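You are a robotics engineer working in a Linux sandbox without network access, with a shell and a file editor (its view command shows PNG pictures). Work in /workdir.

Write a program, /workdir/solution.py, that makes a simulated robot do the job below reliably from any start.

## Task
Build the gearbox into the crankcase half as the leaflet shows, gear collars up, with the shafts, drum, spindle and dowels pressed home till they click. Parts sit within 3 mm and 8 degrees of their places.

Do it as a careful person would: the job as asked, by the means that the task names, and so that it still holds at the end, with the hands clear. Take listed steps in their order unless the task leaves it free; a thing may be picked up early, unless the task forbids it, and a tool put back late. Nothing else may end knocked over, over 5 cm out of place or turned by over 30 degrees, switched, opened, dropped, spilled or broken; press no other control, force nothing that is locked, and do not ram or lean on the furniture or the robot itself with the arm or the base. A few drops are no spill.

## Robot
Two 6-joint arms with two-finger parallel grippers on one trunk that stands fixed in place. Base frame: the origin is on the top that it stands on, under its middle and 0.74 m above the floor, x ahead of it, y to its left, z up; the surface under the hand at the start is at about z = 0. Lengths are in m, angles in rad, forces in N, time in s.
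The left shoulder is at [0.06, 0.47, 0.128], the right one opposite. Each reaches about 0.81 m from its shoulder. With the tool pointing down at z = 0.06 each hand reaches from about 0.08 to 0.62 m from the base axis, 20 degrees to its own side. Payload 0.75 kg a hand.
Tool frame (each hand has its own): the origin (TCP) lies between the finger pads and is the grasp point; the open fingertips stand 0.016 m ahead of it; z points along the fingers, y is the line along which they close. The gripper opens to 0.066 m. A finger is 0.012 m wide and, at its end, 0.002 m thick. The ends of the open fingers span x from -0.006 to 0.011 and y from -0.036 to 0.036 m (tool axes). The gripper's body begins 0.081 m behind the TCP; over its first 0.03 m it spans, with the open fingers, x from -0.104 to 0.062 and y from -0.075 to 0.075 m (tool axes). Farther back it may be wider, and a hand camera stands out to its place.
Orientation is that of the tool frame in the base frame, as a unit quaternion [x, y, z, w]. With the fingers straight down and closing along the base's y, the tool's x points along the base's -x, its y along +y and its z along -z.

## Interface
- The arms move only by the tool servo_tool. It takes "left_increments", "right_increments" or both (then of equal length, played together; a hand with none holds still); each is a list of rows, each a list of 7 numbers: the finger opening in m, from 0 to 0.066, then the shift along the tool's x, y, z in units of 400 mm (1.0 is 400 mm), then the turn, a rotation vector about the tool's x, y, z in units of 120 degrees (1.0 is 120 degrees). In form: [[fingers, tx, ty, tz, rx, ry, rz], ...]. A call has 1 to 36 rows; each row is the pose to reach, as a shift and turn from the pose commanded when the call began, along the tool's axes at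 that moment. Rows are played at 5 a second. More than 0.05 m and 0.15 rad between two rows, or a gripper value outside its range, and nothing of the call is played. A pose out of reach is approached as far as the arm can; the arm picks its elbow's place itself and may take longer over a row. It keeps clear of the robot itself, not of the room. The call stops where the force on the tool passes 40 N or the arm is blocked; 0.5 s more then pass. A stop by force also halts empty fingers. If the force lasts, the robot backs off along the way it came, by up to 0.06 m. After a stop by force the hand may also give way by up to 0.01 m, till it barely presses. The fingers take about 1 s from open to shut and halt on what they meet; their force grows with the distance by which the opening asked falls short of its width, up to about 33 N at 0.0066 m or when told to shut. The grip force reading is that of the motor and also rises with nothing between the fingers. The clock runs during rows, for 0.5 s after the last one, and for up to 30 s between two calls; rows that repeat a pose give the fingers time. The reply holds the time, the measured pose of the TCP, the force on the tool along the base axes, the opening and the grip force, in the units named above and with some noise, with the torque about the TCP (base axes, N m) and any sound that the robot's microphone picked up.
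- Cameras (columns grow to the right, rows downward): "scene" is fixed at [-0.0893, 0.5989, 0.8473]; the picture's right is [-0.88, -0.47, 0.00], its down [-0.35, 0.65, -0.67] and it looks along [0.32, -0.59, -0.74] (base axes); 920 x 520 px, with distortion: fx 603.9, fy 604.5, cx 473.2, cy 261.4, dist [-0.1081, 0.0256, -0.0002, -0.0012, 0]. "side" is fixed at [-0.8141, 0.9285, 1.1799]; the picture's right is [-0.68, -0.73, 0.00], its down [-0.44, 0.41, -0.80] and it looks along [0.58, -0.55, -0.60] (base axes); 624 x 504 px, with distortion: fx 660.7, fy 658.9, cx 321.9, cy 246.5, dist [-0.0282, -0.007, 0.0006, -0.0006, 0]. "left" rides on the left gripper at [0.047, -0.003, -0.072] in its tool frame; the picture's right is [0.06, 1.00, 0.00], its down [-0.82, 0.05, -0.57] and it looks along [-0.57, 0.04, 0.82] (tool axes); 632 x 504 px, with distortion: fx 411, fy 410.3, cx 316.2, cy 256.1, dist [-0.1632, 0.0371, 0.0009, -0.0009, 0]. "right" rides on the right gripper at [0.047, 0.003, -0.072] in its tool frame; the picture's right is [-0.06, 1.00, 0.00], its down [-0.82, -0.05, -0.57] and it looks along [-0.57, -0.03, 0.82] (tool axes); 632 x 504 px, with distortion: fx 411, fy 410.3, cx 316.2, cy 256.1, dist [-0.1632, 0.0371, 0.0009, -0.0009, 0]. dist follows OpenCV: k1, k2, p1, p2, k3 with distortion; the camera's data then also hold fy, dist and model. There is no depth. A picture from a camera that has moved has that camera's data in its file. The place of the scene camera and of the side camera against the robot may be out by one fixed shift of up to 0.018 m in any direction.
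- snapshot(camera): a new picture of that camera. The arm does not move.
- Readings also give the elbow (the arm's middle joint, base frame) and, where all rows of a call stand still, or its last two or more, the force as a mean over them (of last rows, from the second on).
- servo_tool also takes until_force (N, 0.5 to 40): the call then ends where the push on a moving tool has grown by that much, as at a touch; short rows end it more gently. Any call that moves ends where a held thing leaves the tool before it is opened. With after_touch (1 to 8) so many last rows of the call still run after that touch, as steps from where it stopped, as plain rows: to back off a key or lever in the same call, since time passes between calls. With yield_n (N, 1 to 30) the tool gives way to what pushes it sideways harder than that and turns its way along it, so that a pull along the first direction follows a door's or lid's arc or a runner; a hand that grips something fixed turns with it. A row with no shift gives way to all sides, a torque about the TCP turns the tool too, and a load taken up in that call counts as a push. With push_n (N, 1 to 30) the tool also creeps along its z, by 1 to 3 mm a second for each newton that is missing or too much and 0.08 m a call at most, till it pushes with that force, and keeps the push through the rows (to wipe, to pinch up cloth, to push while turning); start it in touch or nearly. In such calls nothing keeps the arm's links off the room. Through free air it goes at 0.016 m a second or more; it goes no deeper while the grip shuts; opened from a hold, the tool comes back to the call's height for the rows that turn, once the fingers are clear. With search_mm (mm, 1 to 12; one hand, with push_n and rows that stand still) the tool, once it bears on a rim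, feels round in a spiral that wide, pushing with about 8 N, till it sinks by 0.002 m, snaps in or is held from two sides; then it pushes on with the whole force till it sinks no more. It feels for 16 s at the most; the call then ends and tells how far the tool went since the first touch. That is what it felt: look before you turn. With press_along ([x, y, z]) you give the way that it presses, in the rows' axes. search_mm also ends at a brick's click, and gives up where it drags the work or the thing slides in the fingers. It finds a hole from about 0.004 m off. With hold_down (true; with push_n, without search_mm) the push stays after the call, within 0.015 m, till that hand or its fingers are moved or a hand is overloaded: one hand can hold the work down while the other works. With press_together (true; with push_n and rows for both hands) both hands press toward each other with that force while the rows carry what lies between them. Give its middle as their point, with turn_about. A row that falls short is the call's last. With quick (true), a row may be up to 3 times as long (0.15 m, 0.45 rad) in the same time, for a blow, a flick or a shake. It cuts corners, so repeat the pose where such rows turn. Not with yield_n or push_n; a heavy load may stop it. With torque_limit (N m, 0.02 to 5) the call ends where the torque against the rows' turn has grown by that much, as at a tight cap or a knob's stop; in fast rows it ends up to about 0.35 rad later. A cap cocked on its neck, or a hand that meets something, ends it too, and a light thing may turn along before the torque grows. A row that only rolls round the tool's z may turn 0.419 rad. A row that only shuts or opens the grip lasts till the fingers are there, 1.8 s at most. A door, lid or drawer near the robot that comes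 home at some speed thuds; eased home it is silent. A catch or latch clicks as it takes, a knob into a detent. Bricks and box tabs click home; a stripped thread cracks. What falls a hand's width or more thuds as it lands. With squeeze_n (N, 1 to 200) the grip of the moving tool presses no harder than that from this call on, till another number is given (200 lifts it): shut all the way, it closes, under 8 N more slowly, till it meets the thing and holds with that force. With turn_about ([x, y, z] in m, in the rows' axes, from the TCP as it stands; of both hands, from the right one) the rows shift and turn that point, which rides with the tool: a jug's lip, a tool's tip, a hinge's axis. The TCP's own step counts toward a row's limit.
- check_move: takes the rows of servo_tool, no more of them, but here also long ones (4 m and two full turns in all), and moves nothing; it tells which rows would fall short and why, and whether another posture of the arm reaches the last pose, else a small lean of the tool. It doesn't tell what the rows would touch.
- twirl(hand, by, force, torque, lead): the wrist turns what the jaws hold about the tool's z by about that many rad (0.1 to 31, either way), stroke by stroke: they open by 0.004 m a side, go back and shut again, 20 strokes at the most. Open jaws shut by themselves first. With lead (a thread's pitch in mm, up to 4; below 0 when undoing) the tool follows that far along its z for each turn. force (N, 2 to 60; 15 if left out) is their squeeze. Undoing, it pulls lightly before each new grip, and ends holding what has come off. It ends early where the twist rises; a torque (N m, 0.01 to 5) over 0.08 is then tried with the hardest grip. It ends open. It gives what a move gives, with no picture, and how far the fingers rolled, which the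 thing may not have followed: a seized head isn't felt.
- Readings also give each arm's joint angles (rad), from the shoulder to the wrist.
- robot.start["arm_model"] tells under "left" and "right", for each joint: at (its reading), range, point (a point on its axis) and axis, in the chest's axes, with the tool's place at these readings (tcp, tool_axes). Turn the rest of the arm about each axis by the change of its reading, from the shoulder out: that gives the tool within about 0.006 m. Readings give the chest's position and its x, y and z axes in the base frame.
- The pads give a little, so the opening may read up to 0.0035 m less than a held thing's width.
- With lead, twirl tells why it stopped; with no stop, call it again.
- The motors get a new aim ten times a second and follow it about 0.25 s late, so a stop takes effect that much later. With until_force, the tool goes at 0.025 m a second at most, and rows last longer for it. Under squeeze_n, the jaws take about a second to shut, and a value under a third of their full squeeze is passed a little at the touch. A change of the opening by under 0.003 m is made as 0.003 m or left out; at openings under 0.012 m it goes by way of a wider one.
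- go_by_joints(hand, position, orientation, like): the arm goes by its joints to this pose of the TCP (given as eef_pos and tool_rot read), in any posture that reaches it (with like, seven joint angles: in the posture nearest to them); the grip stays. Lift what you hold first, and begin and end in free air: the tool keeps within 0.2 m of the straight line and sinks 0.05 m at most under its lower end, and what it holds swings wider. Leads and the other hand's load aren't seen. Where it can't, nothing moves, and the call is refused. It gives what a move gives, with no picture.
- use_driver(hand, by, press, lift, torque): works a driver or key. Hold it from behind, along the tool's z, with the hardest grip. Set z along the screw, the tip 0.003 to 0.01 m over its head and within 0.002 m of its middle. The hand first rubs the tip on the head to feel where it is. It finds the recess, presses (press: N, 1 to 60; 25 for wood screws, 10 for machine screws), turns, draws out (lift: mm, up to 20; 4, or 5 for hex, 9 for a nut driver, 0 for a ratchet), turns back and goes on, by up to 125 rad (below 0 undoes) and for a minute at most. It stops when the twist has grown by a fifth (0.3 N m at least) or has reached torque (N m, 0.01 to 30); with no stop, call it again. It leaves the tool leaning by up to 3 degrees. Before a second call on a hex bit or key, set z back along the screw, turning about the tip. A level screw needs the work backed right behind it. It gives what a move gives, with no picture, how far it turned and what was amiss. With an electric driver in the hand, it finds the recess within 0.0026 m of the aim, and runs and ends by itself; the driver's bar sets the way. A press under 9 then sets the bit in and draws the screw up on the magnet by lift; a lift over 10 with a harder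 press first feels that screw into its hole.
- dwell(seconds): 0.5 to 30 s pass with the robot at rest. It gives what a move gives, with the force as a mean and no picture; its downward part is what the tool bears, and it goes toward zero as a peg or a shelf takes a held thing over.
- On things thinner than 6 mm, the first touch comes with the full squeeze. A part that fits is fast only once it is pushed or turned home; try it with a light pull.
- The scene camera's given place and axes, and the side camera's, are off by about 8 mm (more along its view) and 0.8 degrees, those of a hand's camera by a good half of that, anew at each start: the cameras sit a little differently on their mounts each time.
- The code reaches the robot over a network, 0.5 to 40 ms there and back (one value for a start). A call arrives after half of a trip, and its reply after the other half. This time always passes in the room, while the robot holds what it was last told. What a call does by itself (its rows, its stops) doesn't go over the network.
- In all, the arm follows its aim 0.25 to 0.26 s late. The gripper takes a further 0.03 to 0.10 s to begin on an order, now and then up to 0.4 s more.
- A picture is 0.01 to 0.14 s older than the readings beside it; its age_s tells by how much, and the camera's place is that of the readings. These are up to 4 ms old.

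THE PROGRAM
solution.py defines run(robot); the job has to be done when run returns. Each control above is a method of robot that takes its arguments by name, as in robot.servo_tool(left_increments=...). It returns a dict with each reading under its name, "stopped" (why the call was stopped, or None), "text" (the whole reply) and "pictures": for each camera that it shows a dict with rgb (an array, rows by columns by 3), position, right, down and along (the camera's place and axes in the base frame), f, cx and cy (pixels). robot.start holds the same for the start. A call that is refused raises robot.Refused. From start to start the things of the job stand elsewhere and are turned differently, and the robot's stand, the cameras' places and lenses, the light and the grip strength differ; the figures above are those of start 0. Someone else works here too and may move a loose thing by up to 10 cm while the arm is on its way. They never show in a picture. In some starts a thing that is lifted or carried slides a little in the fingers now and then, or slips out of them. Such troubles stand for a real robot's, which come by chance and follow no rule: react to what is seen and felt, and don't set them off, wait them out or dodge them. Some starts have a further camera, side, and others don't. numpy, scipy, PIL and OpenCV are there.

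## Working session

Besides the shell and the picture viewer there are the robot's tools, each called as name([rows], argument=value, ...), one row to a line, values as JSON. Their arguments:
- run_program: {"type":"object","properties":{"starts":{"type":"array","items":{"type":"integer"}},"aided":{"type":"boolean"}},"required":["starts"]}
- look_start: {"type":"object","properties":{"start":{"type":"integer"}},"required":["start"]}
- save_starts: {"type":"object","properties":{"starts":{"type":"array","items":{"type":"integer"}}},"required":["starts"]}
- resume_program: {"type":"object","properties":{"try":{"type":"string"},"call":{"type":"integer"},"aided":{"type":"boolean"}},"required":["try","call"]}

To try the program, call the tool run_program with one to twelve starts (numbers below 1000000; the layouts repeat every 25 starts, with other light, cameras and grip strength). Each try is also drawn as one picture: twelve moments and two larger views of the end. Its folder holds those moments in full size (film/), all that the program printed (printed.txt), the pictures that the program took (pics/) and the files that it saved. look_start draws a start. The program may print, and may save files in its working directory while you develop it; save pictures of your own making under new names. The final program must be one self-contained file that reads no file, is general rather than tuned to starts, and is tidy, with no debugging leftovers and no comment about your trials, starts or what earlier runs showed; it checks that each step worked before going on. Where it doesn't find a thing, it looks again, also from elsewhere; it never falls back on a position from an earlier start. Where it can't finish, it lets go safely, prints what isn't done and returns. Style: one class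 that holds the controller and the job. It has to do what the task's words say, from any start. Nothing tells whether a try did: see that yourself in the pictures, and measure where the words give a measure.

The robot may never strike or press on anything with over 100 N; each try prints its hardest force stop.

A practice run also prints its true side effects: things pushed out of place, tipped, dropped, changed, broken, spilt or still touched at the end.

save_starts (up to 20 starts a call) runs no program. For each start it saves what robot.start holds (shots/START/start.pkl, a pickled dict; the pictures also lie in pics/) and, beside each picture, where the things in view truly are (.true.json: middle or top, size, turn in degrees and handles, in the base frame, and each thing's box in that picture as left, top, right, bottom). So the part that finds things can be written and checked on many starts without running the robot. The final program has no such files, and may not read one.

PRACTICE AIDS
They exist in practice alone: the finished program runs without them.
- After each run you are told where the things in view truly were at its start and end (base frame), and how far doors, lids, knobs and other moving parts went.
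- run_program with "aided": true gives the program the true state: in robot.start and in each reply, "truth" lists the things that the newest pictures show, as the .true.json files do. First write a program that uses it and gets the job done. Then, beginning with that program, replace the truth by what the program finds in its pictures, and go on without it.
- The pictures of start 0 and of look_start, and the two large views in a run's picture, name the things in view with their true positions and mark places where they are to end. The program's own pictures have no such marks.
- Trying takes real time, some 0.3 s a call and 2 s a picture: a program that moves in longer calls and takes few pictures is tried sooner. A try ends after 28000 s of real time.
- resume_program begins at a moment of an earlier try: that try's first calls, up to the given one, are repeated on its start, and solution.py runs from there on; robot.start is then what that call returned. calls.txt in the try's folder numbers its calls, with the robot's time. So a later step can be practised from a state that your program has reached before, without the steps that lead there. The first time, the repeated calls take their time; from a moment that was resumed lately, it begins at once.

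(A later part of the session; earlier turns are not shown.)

```bash
cd /workdir && sed -n 420,860p gearbox.py
```

```text
    for side in (1, -1):
        finger = (FINGER[FINGER[:, 2] > -58] + Y * (view.width / 2 - 0.3)) * [1, side, 1]
        cv2.fillConvexPoly(mask, cv2.convexHull(project(camera, finger).astype(np.int32)), 1)
    return cv2.dilate(mask, np.ones((5, 5), np.uint8)) > 0


def edge_field(view):
    """Edge strength and direction at each pixel, as a complex number of twice the normal's angle."""
    if not hasattr(view, "edges"):
        field = 0
        for name, gain in (("light", 1.0), ("red", 1.3), ("blue", 1.6)):
            smooth = cv2.GaussianBlur(view.channels[name], (0, 0), 0.5 if name == "light" else 0.9)
            field = field + (gain / 8 * (cv2.Sobel(smooth, -1, 1, 0) + 1j * cv2.Sobel(smooth, -1, 0, 1))) ** 2
        view.hidden = finger_mask(view)
        view.edges = np.where(view.hidden, 0, field).astype(np.complex64)
    return view.edges


def visible_edges(view, shape, pose, spacing):
    """Points on the part's edges that the camera can see, in the part's frame, with their picture normals."""
    eye, points, tangents = carry(inverse(pose), view.camera[:3, 3]), [], []
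    shape = shape.tipped if pose[2, 2] < 0.7 and shape.tipped else shape
    for solid in shape.body:
        x, y, _, _, _, radius, bottom, top = solid
        if radius:
            tangent = np.arccos(min(1.0, radius / np.hypot(eye[0] - x, eye[1] - y)))
            angles = np.arctan2(eye[1] - y, eye[0] - x) + np.array([-tangent, tangent])
            posts = [x, y, 0] + radius * spokes(angles)
        else:
            posts = outline(solid, np.inf)[0]
        heights = np.arange(bottom + spacing, top - spacing / 2, spacing) if top - bottom > 2.5 else np.zeros(0)
        points += [post + heights[:, None] * Z for post in posts]
        tangents += [np.tile(Z, (len(posts) * len(heights), 1))]
    for corners, bottom, top in shape.profiles:
        lengths = np.r_[0, np.cumsum(np.linalg.norm(np.diff(corners, axis=0), axis=1))]
        marks = np.linspace(0.2, lengths[-1] - 0.2, int(lengths[-1] / spacing) + 8)
        rim, before, after = (np.column_stack([*(np.interp(at, lengths, values) for values in corners.T), 0 * at])
                              for at in (marks, marks - 0.2, marks + 0.2))
        directions = unit(after - before)
        facing = (((eye - rim) * np.cross(directions, Z)).sum(1) > 0) & (bottom < top)
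        near, far = (top, bottom) if eye[2] > bottom else (bottom, top)
        points += [rim + Z * near, rim[facing] + Z * far]
        tangents += [directions, directions[facing]]
    points, tangents = np.concatenate(points), np.concatenate(tangents)
    rays = points[:, None] + unit(eye - points)[:, None] * np.geomspace(1.2, 90, 16)[:, None]
    clear = ((distances(shape.body, rays) > -0.12) | (np.hypot(rays[..., 0], rays[..., 1]) < shape.bore)).all(1)
    points, tangents = points[clear], tangents[clear]
    pixels = project(view, carry(pose, points))
    along = unit(project(view, carry(pose, points + 0.1 * tangents)) - pixels)
    edge_field(view)
    shown = (pixels > 4).all(1) & (pixels < np.array(view.rgb.shape[1::-1]) - 5).all(1)
    shown[shown] = ~view.hidden[tuple(pixels[shown].round().astype(int).T[::-1])]
    return points[shown], np.c_[along[:, 1], -along[:, 0]][shown]


def edge_match(view, pixels, normals):
    """How well the picture has an edge with these normals at these pixels, from -1 to 1, and its strength."""
    field = sample(edge_field(view), pixels)
    strength = (field * (normals[..., 0] - 1j * normals[..., 1]) ** 2).real
    return strength / (abs(field) + 0.025 ** 2), np.sqrt(np.maximum(strength, 0))


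def fit_part(views, shape, pose, freedom):
    """Fits a part's edges to pictures, from a pose that may be off by a few of `freedom`'s twists.

    The twists are in the part's frame. Gives the pose and the share of its edges that were found;
    edge points that crowd together in a picture count as one.
    """
    spacing = max(0.7, min(np.linalg.norm(view.camera[:3, 3] - pose[:3, 3]) for view in views) / 130)

    def linearised(weights):
        moved = pose @ motion(weights @ freedom)
        for view in views:
            points, normals = visible_edges(view, shape, moved, spacing)
            pixels = project(view, carry(moved, points))
            slopes = np.stack([project(view, carry(pose @ motion(weights @ freedom + 0.05 * twist), points)) - pixels
                               for twist in freedom], -1) / 0.05
            yield view, pixels, normals, slopes, 1 / KDTree(pixels).query_ball_point(pixels, 1.7, return_length=True)

    def refine(weights, reaches):
        for reach in reaches:
            rows, misses, trust, count = [], [], [], 0
            for view, pixels, normals, slopes, shares in linearised(weights):
                steps = np.arange(-reach - 0.5, reach + 0.6, 0.5)
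                lines = pixels[:, None] + steps[:, None] * normals[:, None]
                match, strength = edge_match(view, lines, normals[:, None])
                middle = strength[:, 1:-1]
                peaks = (middle >= strength[:, :-2]) & (middle > strength[:, 2:]) & (match[:, 1:-1] > 0.3)
                merit = peaks * np.sqrt(middle) * match[:, 1:-1] / (1 + (steps[1:-1] / reach) ** 2)
                best, each = merit.argmax(1) + 1, np.arange(len(pixels))
                before, peak, after = (strength[each, best + k] for k in (-1, 0, 1))
                misses.append(steps[best] + 0.25 * (before - after) / np.minimum(before - 2 * peak + after, -1e-9))
                trust.append(np.where(merit.max(1) > 0, match[each, best] * shares, 0))
                count += shares.sum()
                rows.append(np.einsum("nak,na->nk", slopes, normals))
            rows, misses, trust = map(np.concatenate, (rows, misses, trust))
            misses, step = np.where(trust > 0, misses, 0), np.zeros(len(freedom))
            for _ in range(4):
                weighted = rows.T * (0.3 * trust / (1 + ((misses - rows @ step) / (0.4 + reach / 5)) ** 2))
                step = np.linalg.solve(weighted @ rows + np.eye(len(freedom)), weighted @ misses - weights)
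            weights = weights + step
        found = (trust * np.exp(-(misses - rows @ step) ** 2 / 2)).sum() / max(count, expected, 40)
        return found - 0.002 * weights @ weights, weights, found

    trials = np.random.default_rng(0).normal(size=(2500, len(freedom)))
    scores, expected = -0.004 * (trials ** 2).sum(1), 0
    for view, pixels, normals, slopes, shares in linearised(np.zeros(len(freedom))):
        some, expected = slice(None, None, len(pixels) // 120 + 1), expected + shares.sum()
        field = edge_field(view) / (abs(edge_field(view)) + 0.025 ** 2)
        field = cv2.GaussianBlur(field.real, (0, 0), 1.5) + 1j * cv2.GaussianBlur(field.imag, (0, 0), 1.5)
        spots = (pixels[some] + np.einsum("nak,tk->tna", slopes[some], trials)).round().astype(int)
        values = field[spots[..., 1].clip(0, field.shape[0] - 1), spots[..., 0].clip(0, field.shape[1] - 1)]
        agreement = (values @ (normals[some, 0] - 1j * normals[some, 1]) ** 2).real
        scores += agreement / max(values.shape[1], 30) / len(views)
    starts = [np.zeros(len(freedom))]
    for _ in range(3):
        starts.append(trials[scores.argmax()])
        remoteness = np.linalg.norm((trials - starts[-1]) @ (freedom * [1, 1, 1, 15, 15, 15]), axis=1)
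        scores -= 0.1 * (remoteness < spacing * 2)
    _, weights, _ = max((refine(start, (4, 3, 2)) for start in starts), key=first)
    _, weights, found = refine(weights, (2, 2))
    return pose @ motion(weights @ freedom), found


def freedoms(pose, frame, shifts, turns):
    """Twists of a part at `pose`, along and about the axes of another frame, of the sizes given."""
    local = inverse(pose) @ frame
    axes, origin = local[:3, :3].T, local[:3, 3]
    twists = [np.r_[axis * size, 0, 0, 0] for axis, size in zip(axes, shifts)]
    twists += [np.r_[np.cross(origin, axis), axis] * size * DEG for axis, size in zip(axes, turns)]
    return np.array([twist for twist in twists if twist.any()])


# ---------------------------------------------------------------- finding things

CELL = 2.0
GRID = np.stack(np.meshgrid(np.arange(-80, 820, CELL), np.arange(-620, 620, CELL), [0.0], indexing="ij"), -1)[:, :, 0]
WORK_AREA = (abs(GRID[..., 0] - 370) < 370) & (abs(GRID[..., 1]) < 540)
SURVEY = ((520, 0), (330, 160), (130, 110), (150, 320), (350, 350), (480, 190), (600, 340),
          (130, -90), (320, -190), (160, -290), (350, -390), (480, -210), (600, -350))


def tints(view):
    """The colour of each pixel, judged against the grey of the fingers."""
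    if not hasattr(view, "tints"):
        edge_field(view)
        blue, red = (view.channels[name] - np.median(view.channels[name][view.hidden]) for name in ("blue", "red"))
        glare = view.channels["light"] > np.log(222)
        bench = ((blue > 0.16) & ~view.hidden & ~glare).astype(np.float32)
        level = (cv2.blur(blue * bench, (121, 121)) + 0.02 * 0.28) / (cv2.blur(bench, (121, 121)) + 0.02)
        view.tints = np.select([view.hidden, glare, blue > level - 0.13, red > 0.66, blue > -0.3, red > -0.34 * blue],
                               [UNSEEN, STEEL, BENCH, RED, STEEL, BROWN], YELLOW).astype(np.uint8)
    return view.tints


def tints_at(view, points):
    pixels = project(view, points).astype(np.float32)
    return cv2.remap(tints(view), pixels[..., 0], pixels[..., 1], cv2.INTER_NEAREST)


def chart(views, heights):
    """For each cell of the grid at these heights, the share of each colour in what the views show of it."""
    points, votes = GRID + Z * np.asarray(heights)[..., None], np.zeros((6, *GRID.shape[:2]), np.float32)
    for view in views:
        lines = view.camera[:3, 3] - points
        steepness = lines[..., 2] / np.linalg.norm(lines, axis=-1)
        votes += (tints_at(view, points) == np.arange(6)[:, None, None]) * (steepness > 0.45) * steepness ** 4
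    return votes / np.maximum(votes[BENCH:].sum(0), 1e-9)


def patches(mask, width):
    """The cells of each connected patch that is at least so wide, as points."""
    size = int(width / CELL)
    kernel = cv2.getStructuringElement(cv2.MORPH_ELLIPSE, (size, size))
    count, labels = cv2.connectedComponents(cv2.morphologyEx(mask.astype(np.uint8), cv2.MORPH_OPEN, kernel))
    return [GRID[labels == label] for label in range(1, count)]


def widened(mask, margin):
    size = 2 * int(margin / CELL) + 1
    return cv2.dilate(np.uint8(mask), cv2.getStructuringElement(cv2.MORPH_ELLIPSE, (size, size))) > 0


def cells_near(point, radius):
    return np.hypot(GRID[..., 0] - point[0], GRID[..., 1] - point[1]) < radius


def cells_of(points):
    """The rows and the columns of the grid under these points."""
    cells = ((points - GRID[0, 0]) / CELL).round().astype(np.int32)
    return tuple(np.clip(cells[..., axis], 0, GRID.shape[axis] - 1) for axis in (0, 1))


def relief(things):
    """How high these things reach over each cell of the grid, by what they cover low down."""
    hulls, heights = [], np.zeros(GRID.shape[:2], np.float32)
    for thing in things:
        for solid in thing.solids:
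            rim = outline(solid, 8)[0]
            hulls.append(carry(thing.pose, np.r_[rim + Z * solid[6], rim + Z * min(solid[7], solid[6] + 110)]))
    for hull in sorted(hulls, key=lambda points: points[:, 2].max()):
        cv2.fillConvexPoly(heights, cv2.convexHull(np.c_[cells_of(hull)[::-1]]), hull[:, 2].max())
    return heights


def settled(shape, pose, ground):
    """The pose in which a part comes to rest on the ground's relief, propped up where that is uneven."""
    middle, slopes = carry(pose, shape.middle), np.array(list(product(np.arange(-0.48, 0.5, 0.04), repeat=2)))
    points = carry(pose, shape.skin)
    gaps = points[:, 2] - ground[cells_of(points)]
    drops = (gaps + slopes @ (points - middle)[:, :2].T).min(1)
    best = np.argmax(drops - 2 * np.linalg.norm(slopes, axis=1))
    return shift(*middle - Z * drops[best]) @ turn(np.cross(np.r_[slopes[best], 0], Z)) @ shift(*-middle) @ pose


def bounding_box(points):
    """The middle of the smallest rectangle round the points, the angle of its long side, and its sides."""
    centre, sides, angle = cv2.minAreaRect(points[:, :2].astype(np.float32))
    return np.r_[centre, 0], (angle + 90 * (sides[0] < sides[1])) * DEG, max(sides) + CELL, min(sides) + CELL


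def best_views(views, centre, radius, count=2):
    """The views that show a place most fully, most closely and against the barest ground."""
    around = (np.asarray(centre) + outline(disc(radius, 0, 0), radius / 6)[0])[None]

    def merit(view):
        colours, line = tints_at(view, around), view.camera[:3, 3] - centre
        clear = np.mean((colours == BENCH) | (colours == RED))
        return np.mean(colours != UNSEEN) ** 5 * (0.2 + clear) * line[2] ** 3 / (line @ line) ** 2

    ranked = sorted(((merit(view), index) for index, view in enumerate(views)), reverse=True)[:count]
    return [views[index] for value, index in ranked if value >= 0.5 * ranked[0][0]]


def match_silhouette(view, shape, pose, reach):
    """Slides a part over the bench to where its silhouette fits a picture best; gives the fit, to 1, and the pose."""
    scale = view.focal[0] / np.linalg.norm(view.camera[:3, 3] - pose[:3, 3])
    band, reach = int(3 * scale) + 1, int(reach * scale) + 1
    hulls = [project(view, carry(pose, points)) for points in shape.corners]
    corner = np.floor(np.concatenate(hulls).min(0)).astype(int) - band
    size = np.minimum(np.ceil(np.concatenate(hulls).max(0)).astype(int) + band - corner, 700)
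    inside = np.zeros(size[::-1], np.uint8)
    for hull in hulls:
        cv2.fillConvexPoly(inside, cv2.convexHull((hull - corner).round().astype(np.int32)), 1)
    kernel = cv2.getStructuringElement(cv2.MORPH_ELLIPSE, (2 * band + 1, 2 * band + 1))
    core, outside = cv2.erode(inside, kernel), cv2.dilate(inside, kernel) - inside
    lining = inside - core + 0.25 * core
    crop = np.c_[np.eye(2), reach - corner]
    colours = cv2.warpAffine(tints(view), crop, tuple(size + 2 * reach), flags=cv2.INTER_NEAREST)
    own = cv2.morphologyEx(np.uint8(colours == shape.colour), cv2.MORPH_CLOSE, kernel) > 0
    bare = ((colours == BENCH) | (colours == RED)) & ~own
    pairs = (own + 0.4 * (colours > RED) * ~own, lining), (bare + 0.5 * ~bare * ~own, outside)
    scores = sum(cv2.matchTemplate(np.float32(image), np.float32(region / region.sum()), cv2.TM_CCORR)
                 for image, region in pairs) - 1
    _, score, _, spot = cv2.minMaxLoc(scores)
    centre = carry(pose, shape.middle)
    moved = onto_level(view, project(view, centre) + spot - reach, centre[2])[0]
    return score, shift(*(moved - centre)) @ pose


def teeth_fit(views, shape, pose):
    """How toothed a gear's face looks at this model's radius, against the radius where it looks most so."""
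    radii, angles, ripple = np.arange(10, 33, 0.25), np.linspace(0, 2 * np.pi, 360), 0
    points = carry(pose, radii[:, None, None] * spokes(angles) + Z * 10 * (pose[2, 2] > 0))
    for view in views:
        light = sample(view.channels["light"], project(view, points))
        ripple = ripple + np.median(abs(light[:, 3:] - light[:, :-3]), axis=1)
    ripple = np.convolve(ripple, np.ones(9), "same")
    return np.interp(shape.radius + 0.2, radii, ripple) / ripple.max()


def end_for_end(shape, pose):
    return pose @ shift(z=shape.height) @ turn(X * np.pi)


def drum_by_grooves(views, pose):
    """The drum's pose, turned end for end if its grooves say so: the foot's half has two wide plain bands."""
    heights, evidence = np.arange(15, 65.1, 0.5), 0.0
    plain = 1.0 * ((heights < 19.5) | (abs(heights - 35.5) < 3))
    for view in views:
        eye = carry(inverse(pose), view.camera[:3, 3])
        angles = np.arctan2(eye[1], eye[0]) + np.linspace(-0.9, 0.9, 25)
        points = 15 * spokes(angles)[:, None] + heights[:, None] * Z
        evidence += sample(view.channels["light"], project(view, carry(pose, points))).mean(0) @ (plain - plain[::-1])
    return pose if evidence > 0 else end_for_end(MODELS["shift drum"], pose)


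def grounded(shape, attitude):
    """A part in this attitude, touching the bench with its middle over the origin."""
    centre = carry(attitude, shape.middle)
    return shift(-centre[0], -centre[1], -carry(attitude, np.concatenate(shape.corners))[:, 2].min()) @ attitude


def levelled(shape, pose):
    """A part set flat on the bench with its middle over the origin, turned as little as may be from its pose."""
    axis, upright = pose[:3, 2], abs(pose[2, 2]) > 0.7
    normal = np.cross(axis, Z * np.sign(axis[2]) if upright else unit(axis * [1, 1, 0]))
    return grounded(shape, turn(unit(normal) * np.arcsin(np.linalg.norm(normal))) @ pose)


def righted(shape, pose):
    """How to set a part down so that it comes nearer to standing as it is built in, and how it then rests.

    A gear or fork that has tipped over is let go aslant and topples; a gear that is upside down goes on its rim first.
    """
    if shape.kind in PRESSED:
        return [levelled(shape, pose)] * 2
    up, slant = pose[2, :3], 30 * (pose[2, 2] < 0.7 and shape.kind != "strainer")
    if pose[2, 2] < -0.7 and shape.kind != "strainer":
        up, slant = -X, 65 if shape.kind == "fork" else 90
    aslant = grounded(shape, turn(unit(np.cross(up, Z)) * slant * DEG))
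    return aslant, aslant if slant == 90 else grounded(shape, np.eye(4))


def look_alikes(shape, pose, fallen):
    """The poses of a resting part that have much the same silhouette."""
    if shape.kind == "strainer":
        return [pose, pose @ shift(*shape.middle) @ turn(Y * 90 * DEG) @ shift(*-shape.middle)]
    lopsided = shape.kind == "shaft" or fallen and shape.kind in ("gear", "fork") and shape.colour != BROWN
    return [pose, end_for_end(shape, pose)][:1 + lopsided]


def resting_poses(shape, fallen=False):
    """The ways in which a part can lie on the bench with its middle over the origin."""
    period = 360 if shape.kind in ("shaft", "fork", "strainer") else 180
    spins = [turn(Z * angle) for angle in np.arange(0, period, 15) * DEG]
    on_side = turn(Y * 90 * DEG) @ turn(Z * 90 * DEG)
    if shape.kind == "fork":
        ways = [np.eye(4)] + [on_side @ turn(Z * roll * DEG) for roll in (13, 167) if fallen]
    elif shape.kind in ("gear", "washer"):
        return [np.eye(4)] + [spin @ grounded(shape, on_side) for spin in spins if fallen and shape.kind == "gear"]
    else:
        ways = [on_side]
    return [spin @ grounded(shape, way) for way in ways for spin in spins]


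# ---------------------------------------------------------------- the case

# Round edges in the case: centre, radius, the picture's channel that shows it, and the sign of the step outward.
CASE_CIRCLES = (
    (0, 0, 40, 12.85, "red", -1), (0, 0, 40, 9.2, "red", 1), (0, -40, 40, 12.85, "red", -1),
    (0, -40, 40, 9.2, "red", 1), (6, 72, 38.3, 21.4, "red", -1), (6, 72, 38.3, 15.5, "red", 1),
    (0, 0, 40, 19.2, "light", -1), (0, -40, 40, 19.2, "light", -1), (6, 72, 38.3, 33.3, "light", -1),
    (-23.7, -77.9, 40, 12.1, "light", -1), (63, -20, 40, 12.1, "light", -1), (-50, 72, 55, 9.8, "light", -1),
    (52, -94, 55, 9.8, "light", -1))
CASE_RINGS = [*(ring for x, y, z, radius, _, _ in CASE_CIRCLES for ring in rings((radius, z), centre=(x, y))),
              *(ring for place in (MAIN, COUNTER, SPINDLE, DRUM) for ring in rings((6.2, 39.8), centre=place)),
              *(ring for place in DOWELS for ring in rings((4.8, 54.6), centre=place)), *rings((5, 106.4), centre=RAIL)]
PLATE = np.array([[-80.0, -135.0], [110.0, -135.0], [110.0, 130.0], [-80.0, 130.0]])
PLATE_TOP = 8.0
LOOKOUTS = ((350, -55), (330, 130), (330, -230), (200, 0))
# The hand's roll and lean, and the camera's distance, for each view of the case.
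CASE_VIEWS = ((0, 15, 270), (-50, 15, 230), (-100, 25, 220), (0, 35, 250), (50, 15, 230), (100, 25, 220),
              (170, 25, 230), (0, 5, 200))


def case_edges(eye):
    """Edge samples of the case for an eye in its frame: points, outward normals, channels, signs."""
    circle = spokes(np.linspace(0, 2 * np.pi, 48, endpoint=False))
    groups = [(np.array([x, y, z]) + radius * circle, circle, channel, sign)
              for x, y, z, radius, channel, sign in CASE_CIRCLES]
    for start, end in zip(PLATE, np.roll(PLATE, -1, 0)):
        outward = unit(np.array([end[1] - start[1], start[0] - end[0], 0]))
        height = 0.0 if (eye[:2] - start) @ outward[:2] > 0 else PLATE_TOP
        groups.append((np.linspace([*start, height], [*end, height], 32)[1:-1], np.tile(outward, (30, 1)), "red", -1))
    return (np.concatenate([group[0] for group in groups]), np.concatenate([group[1] for group in groups]),
            np.concatenate([[group[2]] * len(group[0]) for group in groups]),
            np.concatenate([[group[3]] * len(group[0]) for group in groups]))


def find_seals(view):
    """A rough pose of the case from the red seals of its two small bearings, or None."""
    contours, nesting = cv2.findContours((view.channels["red"] > 0.45).astype(np.uint8),
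                                         cv2.RETR_CCOMP, cv2.CHAIN_APPROX_NONE)
    seals = []
    for hole, links in zip(contours, nesting[0] if contours else ()):
        ring = contours[links[3]]
        if links[3] < 0 or len(hole) < 24 or not 0.25 < cv2.contourArea(hole) / cv2.contourArea(ring) < 0.75:
            continue
        rim = onto_level(view, ring[:, 0], 40)[:, :2]
        centre = np.linalg.lstsq(np.c_[2 * rim, np.ones(len(rim))], (rim ** 2).sum(1), rcond=None)[0][:2]
        radii = np.linalg.norm(rim - centre, axis=1)
        if 9 < radii.mean() < 17 and radii.std() < 0.1 * radii.mean() and centre[0] < 520:
            seals.append(centre)
    if len(seals) != 2:
        return None
    counter, main = sorted(seals, key=lambda centre: centre[1])
    step = main - counter
    if not 30 < np.linalg.norm(step) < 50:
        return None
    eye = view.camera[:3, 3]
    origin = eye + (np.r_[main, 40] - eye) * 40 / np.linalg.norm(step)
    return shift(*origin) @ turn(Z * np.arctan2(-step[0], step[1])) @ shift(z=-40)


def fit_case(view, pose):
    """Fits the case's edges from a rough pose; gives the pose and its covariance, or None."""
    for reach, count in ((4, 192), (8, 288), (8, None), (6, None), (4, None), (3, None), (2, None), (2, None)):
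        eye = carry(inverse(pose), view.camera[:3, 3])
        points, normals, channels, signs = (item[:count] for item in case_edges(eye))
        pixels = project(view, carry(pose, points))
        along = unit(project(view, carry(pose, points + 0.1 * np.cross(Z, normals))) - pixels)
        across = np.c_[along[:, 1], -along[:, 0]]
        across *= np.sign(((project(view, carry(pose, points + 0.1 * normals)) - pixels) * across).sum(1))[:, None]
        steps = np.arange(-reach - 1, reach + 1.1, 0.5)
        lines = pixels[:, None] + steps[:, None] * across[:, None]
        profile = np.where((channels == "red")[:, None], sample(view.channels["red"], lines) / 2,
                           sample(view.channels["light"], lines))
        slope = (profile[:, 2:] - profile[:, :-2]) * signs[:, None]
        best = np.clip(slope.argmax(1), 1, slope.shape[1] - 2)
        before, peak, after = (slope[np.arange(len(best)), best + k] for k in (-1, 0, 1))
        offset = steps[1:-1][best] + 0.25 * (before - after) / np.minimum(before - 2 * peak + after, -1e-9)
        good = ((peak > 0.04) & (peak >= before) & (peak >= after) & (pixels > 3).all(1)
                & (pixels < np.array(view.rgb.shape[1::-1]) - 4).all(1))
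        found = (pixels + offset[:, None] * across)[good]

        def misfit(twist):
            moved = project(view, carry(pose @ motion(twist * [1, 1, 1, .01, .01, .01]), points[good]))
            return np.r_[((moved - found) * across[good]).sum(1), 0.05 * twist]

        fit = least_squares(misfit, np.zeros(6), loss="cauchy", f_scale=max(0.3, reach / 6), max_nfev=12)
        pose = pose @ motion(fit.x * [1, 1, 1, .01, .01, .01])
    close = abs(fit.fun) < 0.5
    if close.sum() < 300 or np.median(abs(fit.fun)) > 0.42:
        return None
    jacobian = fit.jac[close] / [1, 1, 1, .01, .01, .01]
    return pose, np.linalg.inv(jacobian.T @ jacobian)


def likeliest_offset(misses, sight):
    """Where an opening most likely lies from its estimate, after touches that missed it.

    The estimate is least sure along the camera's line of sight.
    """
    steps = np.arange(-4, 4.1, 0.25)
    offsets = np.stack(np.meshgrid(steps, steps, [0.0], indexing="ij"), -1)[:, :, 0]
    spread = 0.7 ** 2 * np.eye(2) + 1.2 ** 2 * np.outer(sight[:2], sight[:2])
    belief = (1 + (offsets[..., :2] @ np.linalg.inv(spread) * offsets[..., :2]).sum(-1) / 5) ** -3.5
    for miss in misses:
        belief *= 1 - 0.8 * np.exp(-((offsets - miss)[..., :2] ** 2).sum(-1) / (2 * 0.65 ** 2))
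    belief = cv2.GaussianBlur(belief, (0, 0), 2)
```

```bash
cd /workdir && sed -n 860,1250p gearbox.py
```

```text
    belief = cv2.GaussianBlur(belief, (0, 0), 2)
    return offsets[np.unravel_index(belief.argmax(), belief.shape)]


class GearboxBuilder:
    """The controller of both arms, and the job."""

    def __init__(self, robot):
        self.robot = robot
        self.reading = dict(robot.start)
        self.offsets = {hand: np.zeros(6) for hand in SIDE}
        self.mount = {hand: CAMERA_MOUNT[hand].copy() for hand in SIDE}
        self.seatings = {hand: [] for hand in SIDE}
        self.lead = {hand: np.zeros(6) for hand in SIDE}
        self.opening = {hand: min(66.0, self.width(hand)) for hand in SIDE}
        self.case, self.clicked = None, False
        self.sightings = []
        self.fixtures = [Record(pose=np.eye(4), solids=ROBOT)]
        self.parts = [Record(name=stage.name, model=MODELS[stage.name], solids=MODELS[stage.name].solids,
                             stage=stage, pose=None, find=None, hand=None, built=False, fallen=False, ends_known=False)
                      for stage in STAGES]
        self.racks, self.finds, self.held = {}, [], None
        self.mistakes, self.mishaps, self.least_score = [], [], 0.85
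        self.ground = np.zeros(GRID.shape[:2], np.float32)
        self.filled = self.unchecked = np.zeros(GRID.shape[:2], bool)
        self.clutter, self.last_seen = [], np.array([300.0, 0.0, 0.0])

    # ------------------------------------------------------------ readings

    def width(self, hand):
        return 1000 * self.reading[hand + "_width"]

    def listen(self, reply):
        """Keeps track of whether the part being built in has clicked home; gives the reply."""
        sounds = "".join(line for line in reply["text"].splitlines() if "heard" in line)
        self.clicked = (self.clicked or "snap" in sounds) and "pop" not in sounds
        return reply

    def fell_short(self):
        return "out of reach" in self.reading["text"]

    def joints(self, hand):
        """The motors' angles, sharpened by the finer reading of the tool's position."""
        joints = np.delete(np.array(self.reading[hand + "_joint angles"], float), 2)
        tool, points, axes = arm_chain(hand, joints)
        jacobian = np.cross(axes, tool[:3, 3] - points).T
        miss = 1000 * np.array(self.reading[hand + "_eef_pos"]) - tool[:3, 3]
        return joints + jacobian.T @ np.linalg.solve(jacobian @ jacobian.T + 1e3 * np.eye(3), miss)

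    def true_tool(self, hand, joints, offsets=None):
        offsets = self.offsets[hand] if offsets is None else offsets
        return arm_chain(hand, joints + offsets)[0]

    def tool(self, hand):
        return self.true_tool(hand, self.joints(hand))

    def joints_for(self, hand, pose):
        return arm_joints(hand, pose) - self.offsets[hand]

    def look(self, hand):
        """A picture from a hand's camera. Its given place tells the joints' angles, once its given mount is known."""
        picture, given = self.listen(self.robot.snapshot(camera=hand))["pictures"][hand], np.eye(4)
        u, _, vt = np.linalg.svd(np.c_[picture["right"], picture["down"], picture["along"]])
        given[:3, :3], given[:3, 3] = u @ vt, 1000 * np.asarray(picture["position"])
        nominal = arm_chain(hand, self.joints(hand))[0] @ CAMERA_MOUNT[hand]
        self.seatings[hand].append(twist_of(inverse(nominal) @ given))
        joints = arm_joints(hand, given @ inverse(CAMERA_MOUNT[hand] @ motion(np.median(self.seatings[hand], axis=0))))
        tool = self.true_tool(hand, joints)
        return Record(hand=hand, joints=joints, tool=tool, camera=tool @ self.mount[hand], rgb=picture["rgb"],
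                      width=self.width(hand), channels=colour_channels(picture["rgb"]),
                      focal=np.array([picture["f"], picture["fy"]]), distortion=np.asarray(picture["dist"], float),
                      centre=np.array([picture["cx"], picture["cy"]]) - 0.5)

    # ------------------------------------------------------------ moving

    def command(self, hand):
        """The joint angles that the motors aim at."""
        joints = self.joints(hand)
        return joints - sag_and_play(hand, joints)[0] + self.lead[hand]

    def servo(self, hand, twists):
        """Plays one row for each of these moves from the commanded pose, with the opening last asked for."""
        rows = [[self.opening[hand] / 1000, *(twist / ROW_UNITS).tolist()] for twist in twists]
        self.reading = self.listen(self.robot.servo_tool(**{hand + "_increments": rows}))

    def send(self, hand, poses, way, hold=1, touching=False):
        """Sends poses for the motors to aim at; `way` is the direction in which each joint is to end its move."""
        start, aims = self.joints(hand), [arm_chain(hand, self.command(hand))[0]]
        for pose in poses:
            step = twist_of(inverse(aims[-1]) @ pose)
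            count = int(max(np.linalg.norm(step[:3]) / 46, np.linalg.norm(step[3:]) / 0.14)) + 1
            aims += [aims[-1] @ motion(share * step) for share in np.arange(1, count + 1) / count]
        for index in range(0, len(aims) - 1, 33):
            twists = [twist_of(inverse(aims[index]) @ aim) for aim in aims[index + 1:index + 34]]
            self.servo(hand, twists + twists[-1:] * hold)
            if self.reading["stopped"]:
                break
        end = self.joints(hand)
        sag, play = sag_and_play(hand, end)
        lead = (arm_joints(hand, aims[-1]) - end + sag + np.pi) % (2 * np.pi) - np.pi
        if self.reading["stopped"]:
            lead = np.zeros(6)
        elif not touching:
            lead = np.where((abs(end - start) > 2e-3) & (way != 0), way * play, np.clip(lead, -play, play))
        self.lead[hand] = lead
        if self.held and self.width(self.held.hand) < 1.5:
            raise InterruptedError(f"the {self.held.name} has slipped")
        return self.reading["stopped"]

    def play(self, hand, path, push=0.0, **options):
        """Sends a joint path, leading each joint by its sag, its friction and the push asked for."""
        last, way, poses = self.joints(hand), np.zeros(6), []
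        for joints in path:
            moving = abs(joints - last) > 5e-4
            way, last = np.where(moving, np.sign(joints - last), way), np.where(moving, joints, last)
            sag, play = sag_and_play(hand, joints)
            poses.append(arm_chain(hand, joints - sag + way * play + push)[0])
        return self.send(hand, poses, way, **options)

    def slide(self, hand, point, places, speed=2.5, **options):
        """Brings a point of the tool through places nearby by shifts alone, which the arm follows best."""
        joints, lead, way, poses = self.joints(hand), self.lead[hand], np.zeros(6), []
        aim, corners = arm_chain(hand, self.command(hand))[0], np.vstack([carry(self.tool(hand), point), places])
        for target in np.concatenate([np.linspace(start, end, min(int(np.linalg.norm(end - start) / speed) + 2, 30))[1:]
                                      for start, end in zip(corners, corners[1:])]):
            sag, play = sag_and_play(hand, joints)
            for _ in range(25):
                lead = (arm_joints(hand, aim) + sag - joints + np.pi) % (2 * np.pi) - np.pi
                step = lead - np.clip(lead, -play, play)
                miss = target - carry(self.true_tool(hand, joints + step), point)
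                if np.linalg.norm(miss) < 0.1:
                    break
                aim = shift(*0.8 * miss) @ aim
            joints, way = joints + step, np.sign(step)
            poses.append(aim)
        return self.send(hand, poses, way, **options)

    def lean_on(self, hand, point, force):
        """Presses straight down with a point of the tool, from where it stands; gives the place that it gets to."""
        joints = self.joints(hand)
        tool, points, axes = arm_chain(hand, joints + self.offsets[hand])
        strain = np.cross(axes, carry(tool, point) - points) @ -Z * force / 1000 / JOINT_STIFFNESS
        sag, play = sag_and_play(hand, joints)
        rest = joints - sag + play * (JOINT_PLAY_BY_LOAD > 0) * (force > 0)
        self.send(hand, [arm_chain(hand, rest + share * strain)[0] for share in (0.5, 0.8, 1)], np.zeros(6),
                  hold=4 * (force > 0), touching=True)
        return carry(self.tool(hand), point)

    def lower(self, hand, point, bottom, force):
        """Lowers a point of the tool toward a height, leaning on it where it is held up; gives the height reached."""
        height = carry(self.tool(hand), point)[2]
        while height > bottom + 1:
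            before, step = height, min(height - bottom, 8)
            self.glide(hand, shift(z=-step) @ self.tool(hand), 3, touching=True)
            height = carry(self.tool(hand), point)[2]
            if height > max(before - step / 2, bottom + 1):
                height = self.lean_on(hand, point, force)[2]
            if height > before - 1:
                break
        return height

    def follow(self, hand, corners, speed=30.0, **options):
        """Moves through the joint angles given, easing in and out; gives the reason for a stop."""
        corners = np.array([self.joints(hand), *corners])
        dense = np.vstack([*(np.linspace(a, b, 6, endpoint=False) for a, b in zip(corners, corners[1:])), corners[-1]])
        poses = [arm_chain(hand, joints)[0] for joints in dense]
        twists = np.array([twist_of(inverse(a) @ b) for a, b in zip(poses, poses[1:])])
        cost = np.maximum(np.linalg.norm(twists[:, :3], axis=1) / speed, np.linalg.norm(twists[:, 3:], axis=1) / 0.11)
        progress = np.r_[0, np.cumsum(cost + 1e-9)]
        count = int(np.ceil(progress[-1] + 2 * min(progress[-1], 1.0)))
        pace = np.minimum(np.minimum(np.arange(1, count + 1), np.arange(count, 0, -1)), 3)
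        marks = np.cumsum(pace) / pace.sum() * progress[-1]
        path = np.array([np.interp(marks, progress, angles) for angles in dense.T]).T
        for piece in np.array_split(path, -(-count // 31)):
            stopped = self.play(hand, piece, **options)
            if stopped:
                return stopped
        return None

    def straight(self, hand, pose, start=None):
        """Joint angles along the straight line to a pose."""
        start = self.tool(hand) if start is None else start
        twist = twist_of(inverse(start) @ pose)
        count = int(max(np.linalg.norm(twist[:3]) / 20, np.linalg.norm(twist[3:]) / 0.15)) + 1
        return [self.joints_for(hand, start @ motion(twist * (k + 1) / count)) for k in range(count)]

    def close_in(self, hand, point, place, tolerance=0.55, leeway=2.5):
        """Brings a point of the tool down on a place in ever shorter steps; tells whether nothing hindered that."""
        for _ in range(8):
            miss = carry(self.tool(hand), point) - place
            if np.hypot(miss[0], miss[1]) < tolerance and abs(miss[2]) < leeway:
                break
            if self.slide(hand, point, place + Z * max(0.0, 0.5 * miss[2] - 0.5), 5) or self.fell_short():
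                return False
        return True

    def touch_down(self, hand, point, place):
        """Sets a point of the tool down on a place; gives where it came down."""
        self.close_in(hand, point, place + Z * 3.5, 0.7, 2.0)
        for _ in range(3):
            play = sag_and_play(hand, self.joints(hand))[1]
            self.lead[hand] = np.clip(self.lead[hand], -play, play)
            stopped = self.slide(hand, point, place - Z, 1.2, touching=True)
            if stopped or carry(self.tool(hand), point)[2] < place[2] + 1:
                break
        return carry(self.tool(hand), point)

    def set_fingers(self, hand, opening):
        self.opening[hand] = opening
        self.servo(hand, np.zeros((2 + int(abs(opening - self.width(hand)) / 13), 6)))

    # ------------------------------------------------------------ calibration

    def viewpoint(self, hand, target, distance, attitude, above=0.25):
        """The tool pose from which the target shows `above` the picture's middle, clear of the fingers."""
        camera = attitude @ self.mount[hand]
        line = unit(camera[:3, 2] - above * camera[:3, 1])
        return shift(*(np.asarray(target) - distance * line - camera[:3, 3])) @ attitude

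    def sight_case(self, view):
        rough = find_seals(view)
        fitted = None if rough is None else fit_case(view, rough)
        if fitted is not None:
            covariance = fitted[1] + np.diag([0.1, 0.1, 0.1, 4e-4, 4e-4, 4e-4]) ** 2
            self.sightings.append(Record(hand=view.hand, joints=view.joints, seen=inverse(view.camera) @ fitted[0],
                                         weight=np.linalg.cholesky(np.linalg.inv(covariance)).T))
        return fitted is not None

    def calibrate(self):
        """Looks at the case from several sides with each hand, then solves for the arms' errors."""
        views = []
        for hand in ("right", "left"):
            self.park(OTHER[hand])
            for count, (lookout, (roll, lean, distance)) in enumerate(product(LOOKOUTS, CASE_VIEWS)):
                if count >= len(CASE_VIEWS) and sum(sighting.hand == hand for sighting in self.sightings) > 4:
                    break
                target = np.r_[lookout, 40] if self.case is None else carry(self.case, [10, -10, 40])
                bearing = np.arctan2(*(target - SHOULDER[hand])[1::-1])
                attitude = turn(Z * bearing) @ turn(-Y * lean * DEG) @ pointing_down(roll * DEG)
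                pose = within_reach(hand, self.viewpoint(hand, target, distance, attitude))
                self.follow(hand, [self.joints_for(hand, pose)])
                views.append(self.look(hand))
                if self.sight_case(views[-1]) and self.case is None:
                    self.case = views[-1].camera @ self.sightings[0].seen
            else:
                raise LookupError("the case isn't in clear sight")
        self.solve_calibration()
        for view in views:
            view.tool = self.true_tool(view.hand, view.joints)
            view.camera = view.tool @ self.mount[view.hand]
        return views

    def solve_calibration(self):
        """Finds the joint offsets, the camera mounts and the case's pose that explain all sightings."""
        spread = np.r_[np.full(6, 0.03), np.full(3, 4.0), np.full(3, 0.005)]
        spread, yaw = np.r_[spread, spread, 100.0, 100.0, 0.3, 0.3], np.arctan2(self.case[1, 0], self.case[0, 0])

        def unpack(values):
            values = values * spread
            arms = {hand: (values[k:k + 6], CAMERA_MOUNT[hand] @ motion(values[k + 6:k + 12]))
                    for hand, k in zip(SIDE, (0, 12))}
            return arms, shift(*self.case[:3, 3] * [1, 1, 0] + values[24:27]) @ turn(Z * (yaw + values[27]))

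        def misfit(values):
            arms, case = unpack(values)
            errors = [s.weight @ twist_of(inverse(self.true_tool(s.hand, s.joints, arms[s.hand][0])
                                                  @ arms[s.hand][1] @ s.seen) @ case) for s in self.sightings]
            return np.concatenate([*errors, values])

        rough = least_squares(misfit, np.zeros(28), max_nfev=6).x
        arms, self.case = unpack(least_squares(misfit, rough, loss="soft_l1", f_scale=2, max_nfev=15).x)
        for hand, (offsets, mount) in arms.items():
            self.offsets[hand], self.mount[hand] = offsets, mount

    # ------------------------------------------------------------ planning

    def gaps(self, points, leave_out=None):
        """The distance from the points to the table and to each thing near them."""
        gaps = [points[:, 2].min()]
        low, high = points.min(0), points.max(0)
        for thing in (*self.fixtures, *self.racks.values(), *self.clutter, *self.parts):
            if thing is leave_out or thing is self.held or thing.pose is None:
                continue
            solids = np.asarray(thing.solids)
            centres = carry(thing.pose, np.c_[solids[:, :2], solids[:, 6:].mean(1)])
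            extents = np.linalg.norm(np.c_[solids[:, 3:5] + solids[:, 5:6], (solids[:, 7] - solids[:, 6]) / 2], axis=1)
            near = np.linalg.norm(np.clip(centres, low, high) - centres, axis=1) < extents + 20
            if near.any():
                span = np.ptp(centres[near], axis=0) + extents[near].max() + 20
                close = (abs(points - centres[near].mean(0)) < span).all(1)
                if close.any():
                    gaps.append(distances(solids[near], carry(inverse(thing.pose), points[close])).min())
        return np.array(gaps)

    def stance_cost(self, hand, pose, openings, rise, part=None):
        """How awkward it is to bring the hand straight down to a pose from `rise` above; inf if it can't."""
        joints, raised = self.joints_for(hand, pose), self.joints_for(hand, shift(z=rise) @ pose)
        margin = min(joint_margin(joints), joint_margin(raised))
        if margin < 0.04 or abs(joints - raised).max() > 1.0:
            return np.inf
        points = carry(pose, hand_skin(*openings))
        floor = points[-len(HAND_BODY):, 2].min()
        if floor < 2 or points[:, 2].min() < 0.5:
            return np.inf
        gaps = np.r_[floor, self.gaps(points, part)[1:]]
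        if gaps.min() < 0.4:
            return np.inf
        stretch, fold, lean = 0.9 / (joints[2] - 0.2), max(0.0, joints[2] - 2.5), np.arccos(min(1.0, -pose[2, 2]))
        crowding = max(0.0, (KEEP_OUT[:, 3] - np.linalg.norm(points[::4, None] - KEEP_OUT[:, :3], axis=-1)).max())
        return (((4.3 / gaps) ** 2).sum() + 0.15 / margin + stretch ** 3 + 40 * fold + 0.8 * crowding
                + 1.5 * lean ** 2 + 0.1 * joints[3] ** 2)

    def picks(self, part, pose, tight=False):
        """The holds on a part at a pose that the arms can reach.

        Tight ones come down off its middle or askew, and leave it to the closing fingers to line it up.
        A span tells where the pads may go: how far along the part's axis, from how far below that point to how far
        above it, across what width, and with the hand at which headings.
        """
        shape, origin, axis, skews, rolls = part.model, pose[:3, 3], pose[:3, 2], (0,), (0,)
        headings, leans = np.arange(0, 360, 10) * DEG, np.arange(-50, 51, 10) * DEG
        square = np.arctan2(pose[1, 0], pose[0, 0]) + np.array([0, np.pi])
        if abs(axis[2]) < 0.7:
            lengthwise = np.arctan2(axis[1], axis[0]) + np.array([0, np.pi])
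            crosswise, leans = lengthwise + np.pi / 2, np.arange(-70, 71, 10 if tight else 5) * DEG
            spans = {"gear": [(5, -4, 4, 2 * shape.radius, lengthwise)],
                     "fork": [(13, -5, 5, 16, lengthwise)],
                     "drum": [(52, -5, 9, 30, lengthwise), (40, -4, 9, 30, lengthwise), (40, 7.5, 15, 56, crosswise)],
                     "dowel": [(21, -3.7, 3.7, 10, lengthwise), (12, -3.7, 3.7, 24, crosswise)],
                     "strainer": [(27, -1.9, 2.5, 36, lengthwise)],
                     "shaft": [(shape.height - 22, -5, 5, 15, lengthwise)]}
            skews = (0, -14, 14, -28, 28) if tight else skews
            rolls = (0, -13, 13, -26, 26) if shape.kind == "drum" or tight and shape.kind in PRESSED else rolls
        elif axis[2] < 0:
            leans = np.arange(-60, 61, 5) * DEG
            spans = {"gear": [(5, -4, 5, 2 * shape.radius, square)], "fork": [(7, -5, 5, 16, square)]}
        else:
            leans = leans[leans > 15 * DEG] if shape.kind == "shaft" else leans
            raised = origin[2] > np.median(self.ground[cells_near(origin, 13)]) + 2.5
            spans = {"gear": [(5, -3.5, 5, 2 * shape.radius, headings)],
                     "fork": [(11, -5.5, 5, 16, headings)],
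                     "washer": [(1, -3.5, 3.5, 26, headings) if raised else (1, -0.4, 1, 26, headings)],
                     "shaft": [(shape.height - 44, -9, 9, 15, headings)],
                     "drum": [(58, -8, 8, 30, headings)],
                     "dowel": [(20, -5, 4, 10, headings)],
                     "strainer": [(29, -5, 5, 5, square), (29, -5, 5, 36, square + np.pi / 2)]}
        picks = []
        for along, low, high, width, headings in spans[shape.kind]:
            x, y, z = centre = origin + along * axis
            lowest = max(z + low, np.median(self.ground[cells_near(centre, width / 2)]) + 0.7)
            for heading, lean in product(headings, leans):
                grip = inverse(pose) @ pinch_pose(x, y, lowest, max(z + high, lowest + 1), pointing_down(heading, lean))
                offsets = [3.5 * turn(Z * (heading + k * np.pi / 2))[:3, 0] for k in range(4 * tight)]
                for skew, roll, offset in product(skews, rolls, [np.zeros(3), *offsets]):
                    held = shift(*centre) @ turn(Z * skew * DEG) @ shift(*-centre) @ pose @ turn(Z * roll * DEG)
                    stance, risk = shift(*offset) @ held @ grip, abs(skew) / 4 + 2 * offset.any()
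                    picks += [Record(hand=hand, pose=held, grip=grip, stance=stance, risk=risk, width=width,
                                     opening=min(66, width + 12 + abs(skew) / 3), sink=1.5 * (low > -2))
                              for hand in SIDE if joint_margin(self.joints_for(hand, stance)) > 0.04]
        return picks

    def pick_cost(self, part, pick):
        mishaps = sum(hand == pick.hand and apart(pose, pick.stance, 70) < 30 for hand, pose in self.mishaps)
        return (self.stance_cost(pick.hand, pick.stance, (pick.width, pick.opening), 40, part) + pick.risk
                + 20 * pick.stance[2, 1] ** 2 + 12 * mishaps)

    def holds(self, part, pose, tight=False):
        """The holds on a part at a pose, which may be either way round if its two ends look alike."""
        kind, ways = part.model.kind, [pose]
        if pose[2, 2] < 0.7 and (kind == "strainer" or kind == "dowel" and not part.ends_known):
            ways = [pose, end_for_end(part.model, pose)]
        elif kind == "gear" and pose[2, 2] < -0.7:
            ways = [pose @ turn(Z * spin) for spin in np.arange(0, 180, 10) * DEG]
        return [pick for way in ways for pick in self.picks(part, way, tight)]

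    def view_cost(self, part, camera, pose):
        """How poorly a camera sees a part's foot and a fork's prongs: too flat, end-on, cut off or hidden."""
        steepness, (_, down, ahead) = unit(carry(inverse(pose), camera[:3, 3]))[2], carry(inverse(camera), pose[:3, 3])
        hidden = self.gaps(np.linspace(pose[:3, 3], camera[:3, 3], 12)[2:], part).min() < 2
        prongs = carry(inverse(camera) @ pose, np.c_[FORK_PROFILE[0], np.zeros(len(FORK_PROFILE[0]))])
        rows, columns = prongs[:, 1] / prongs[:, 2], prongs[:, 0] / prongs[:, 2]
        shown = np.mean((rows > -0.6) & (rows < 0.3 * abs(columns) - 0.2)) if part.model.kind == "fork" else 1.0
        end_on = max(0.0, steepness - 0.95) * (part.model.kind in ("drum", "strainer"))
        flat = 60 * (0.68 - steepness) if part.model.kind == "dowel" else 25 * (0.6 - steepness)
        return (12 * max(0.0, 0.5 - shown) + max(0.0, flat) + 150 * end_on
                + 50 * max(0.0, np.arctan2(-down, ahead) - 0.47) + 6 * hidden)

    def release_cost(self, part, pick, goal, pose):
        """How awkward it is to bring a part that is held like this to a pose."""
        tool = pose @ pick.grip
        key = pick.hand, *np.round(tool[:3].ravel() * np.tile([20, 20, 20, 0.5], 3)).astype(int)
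```

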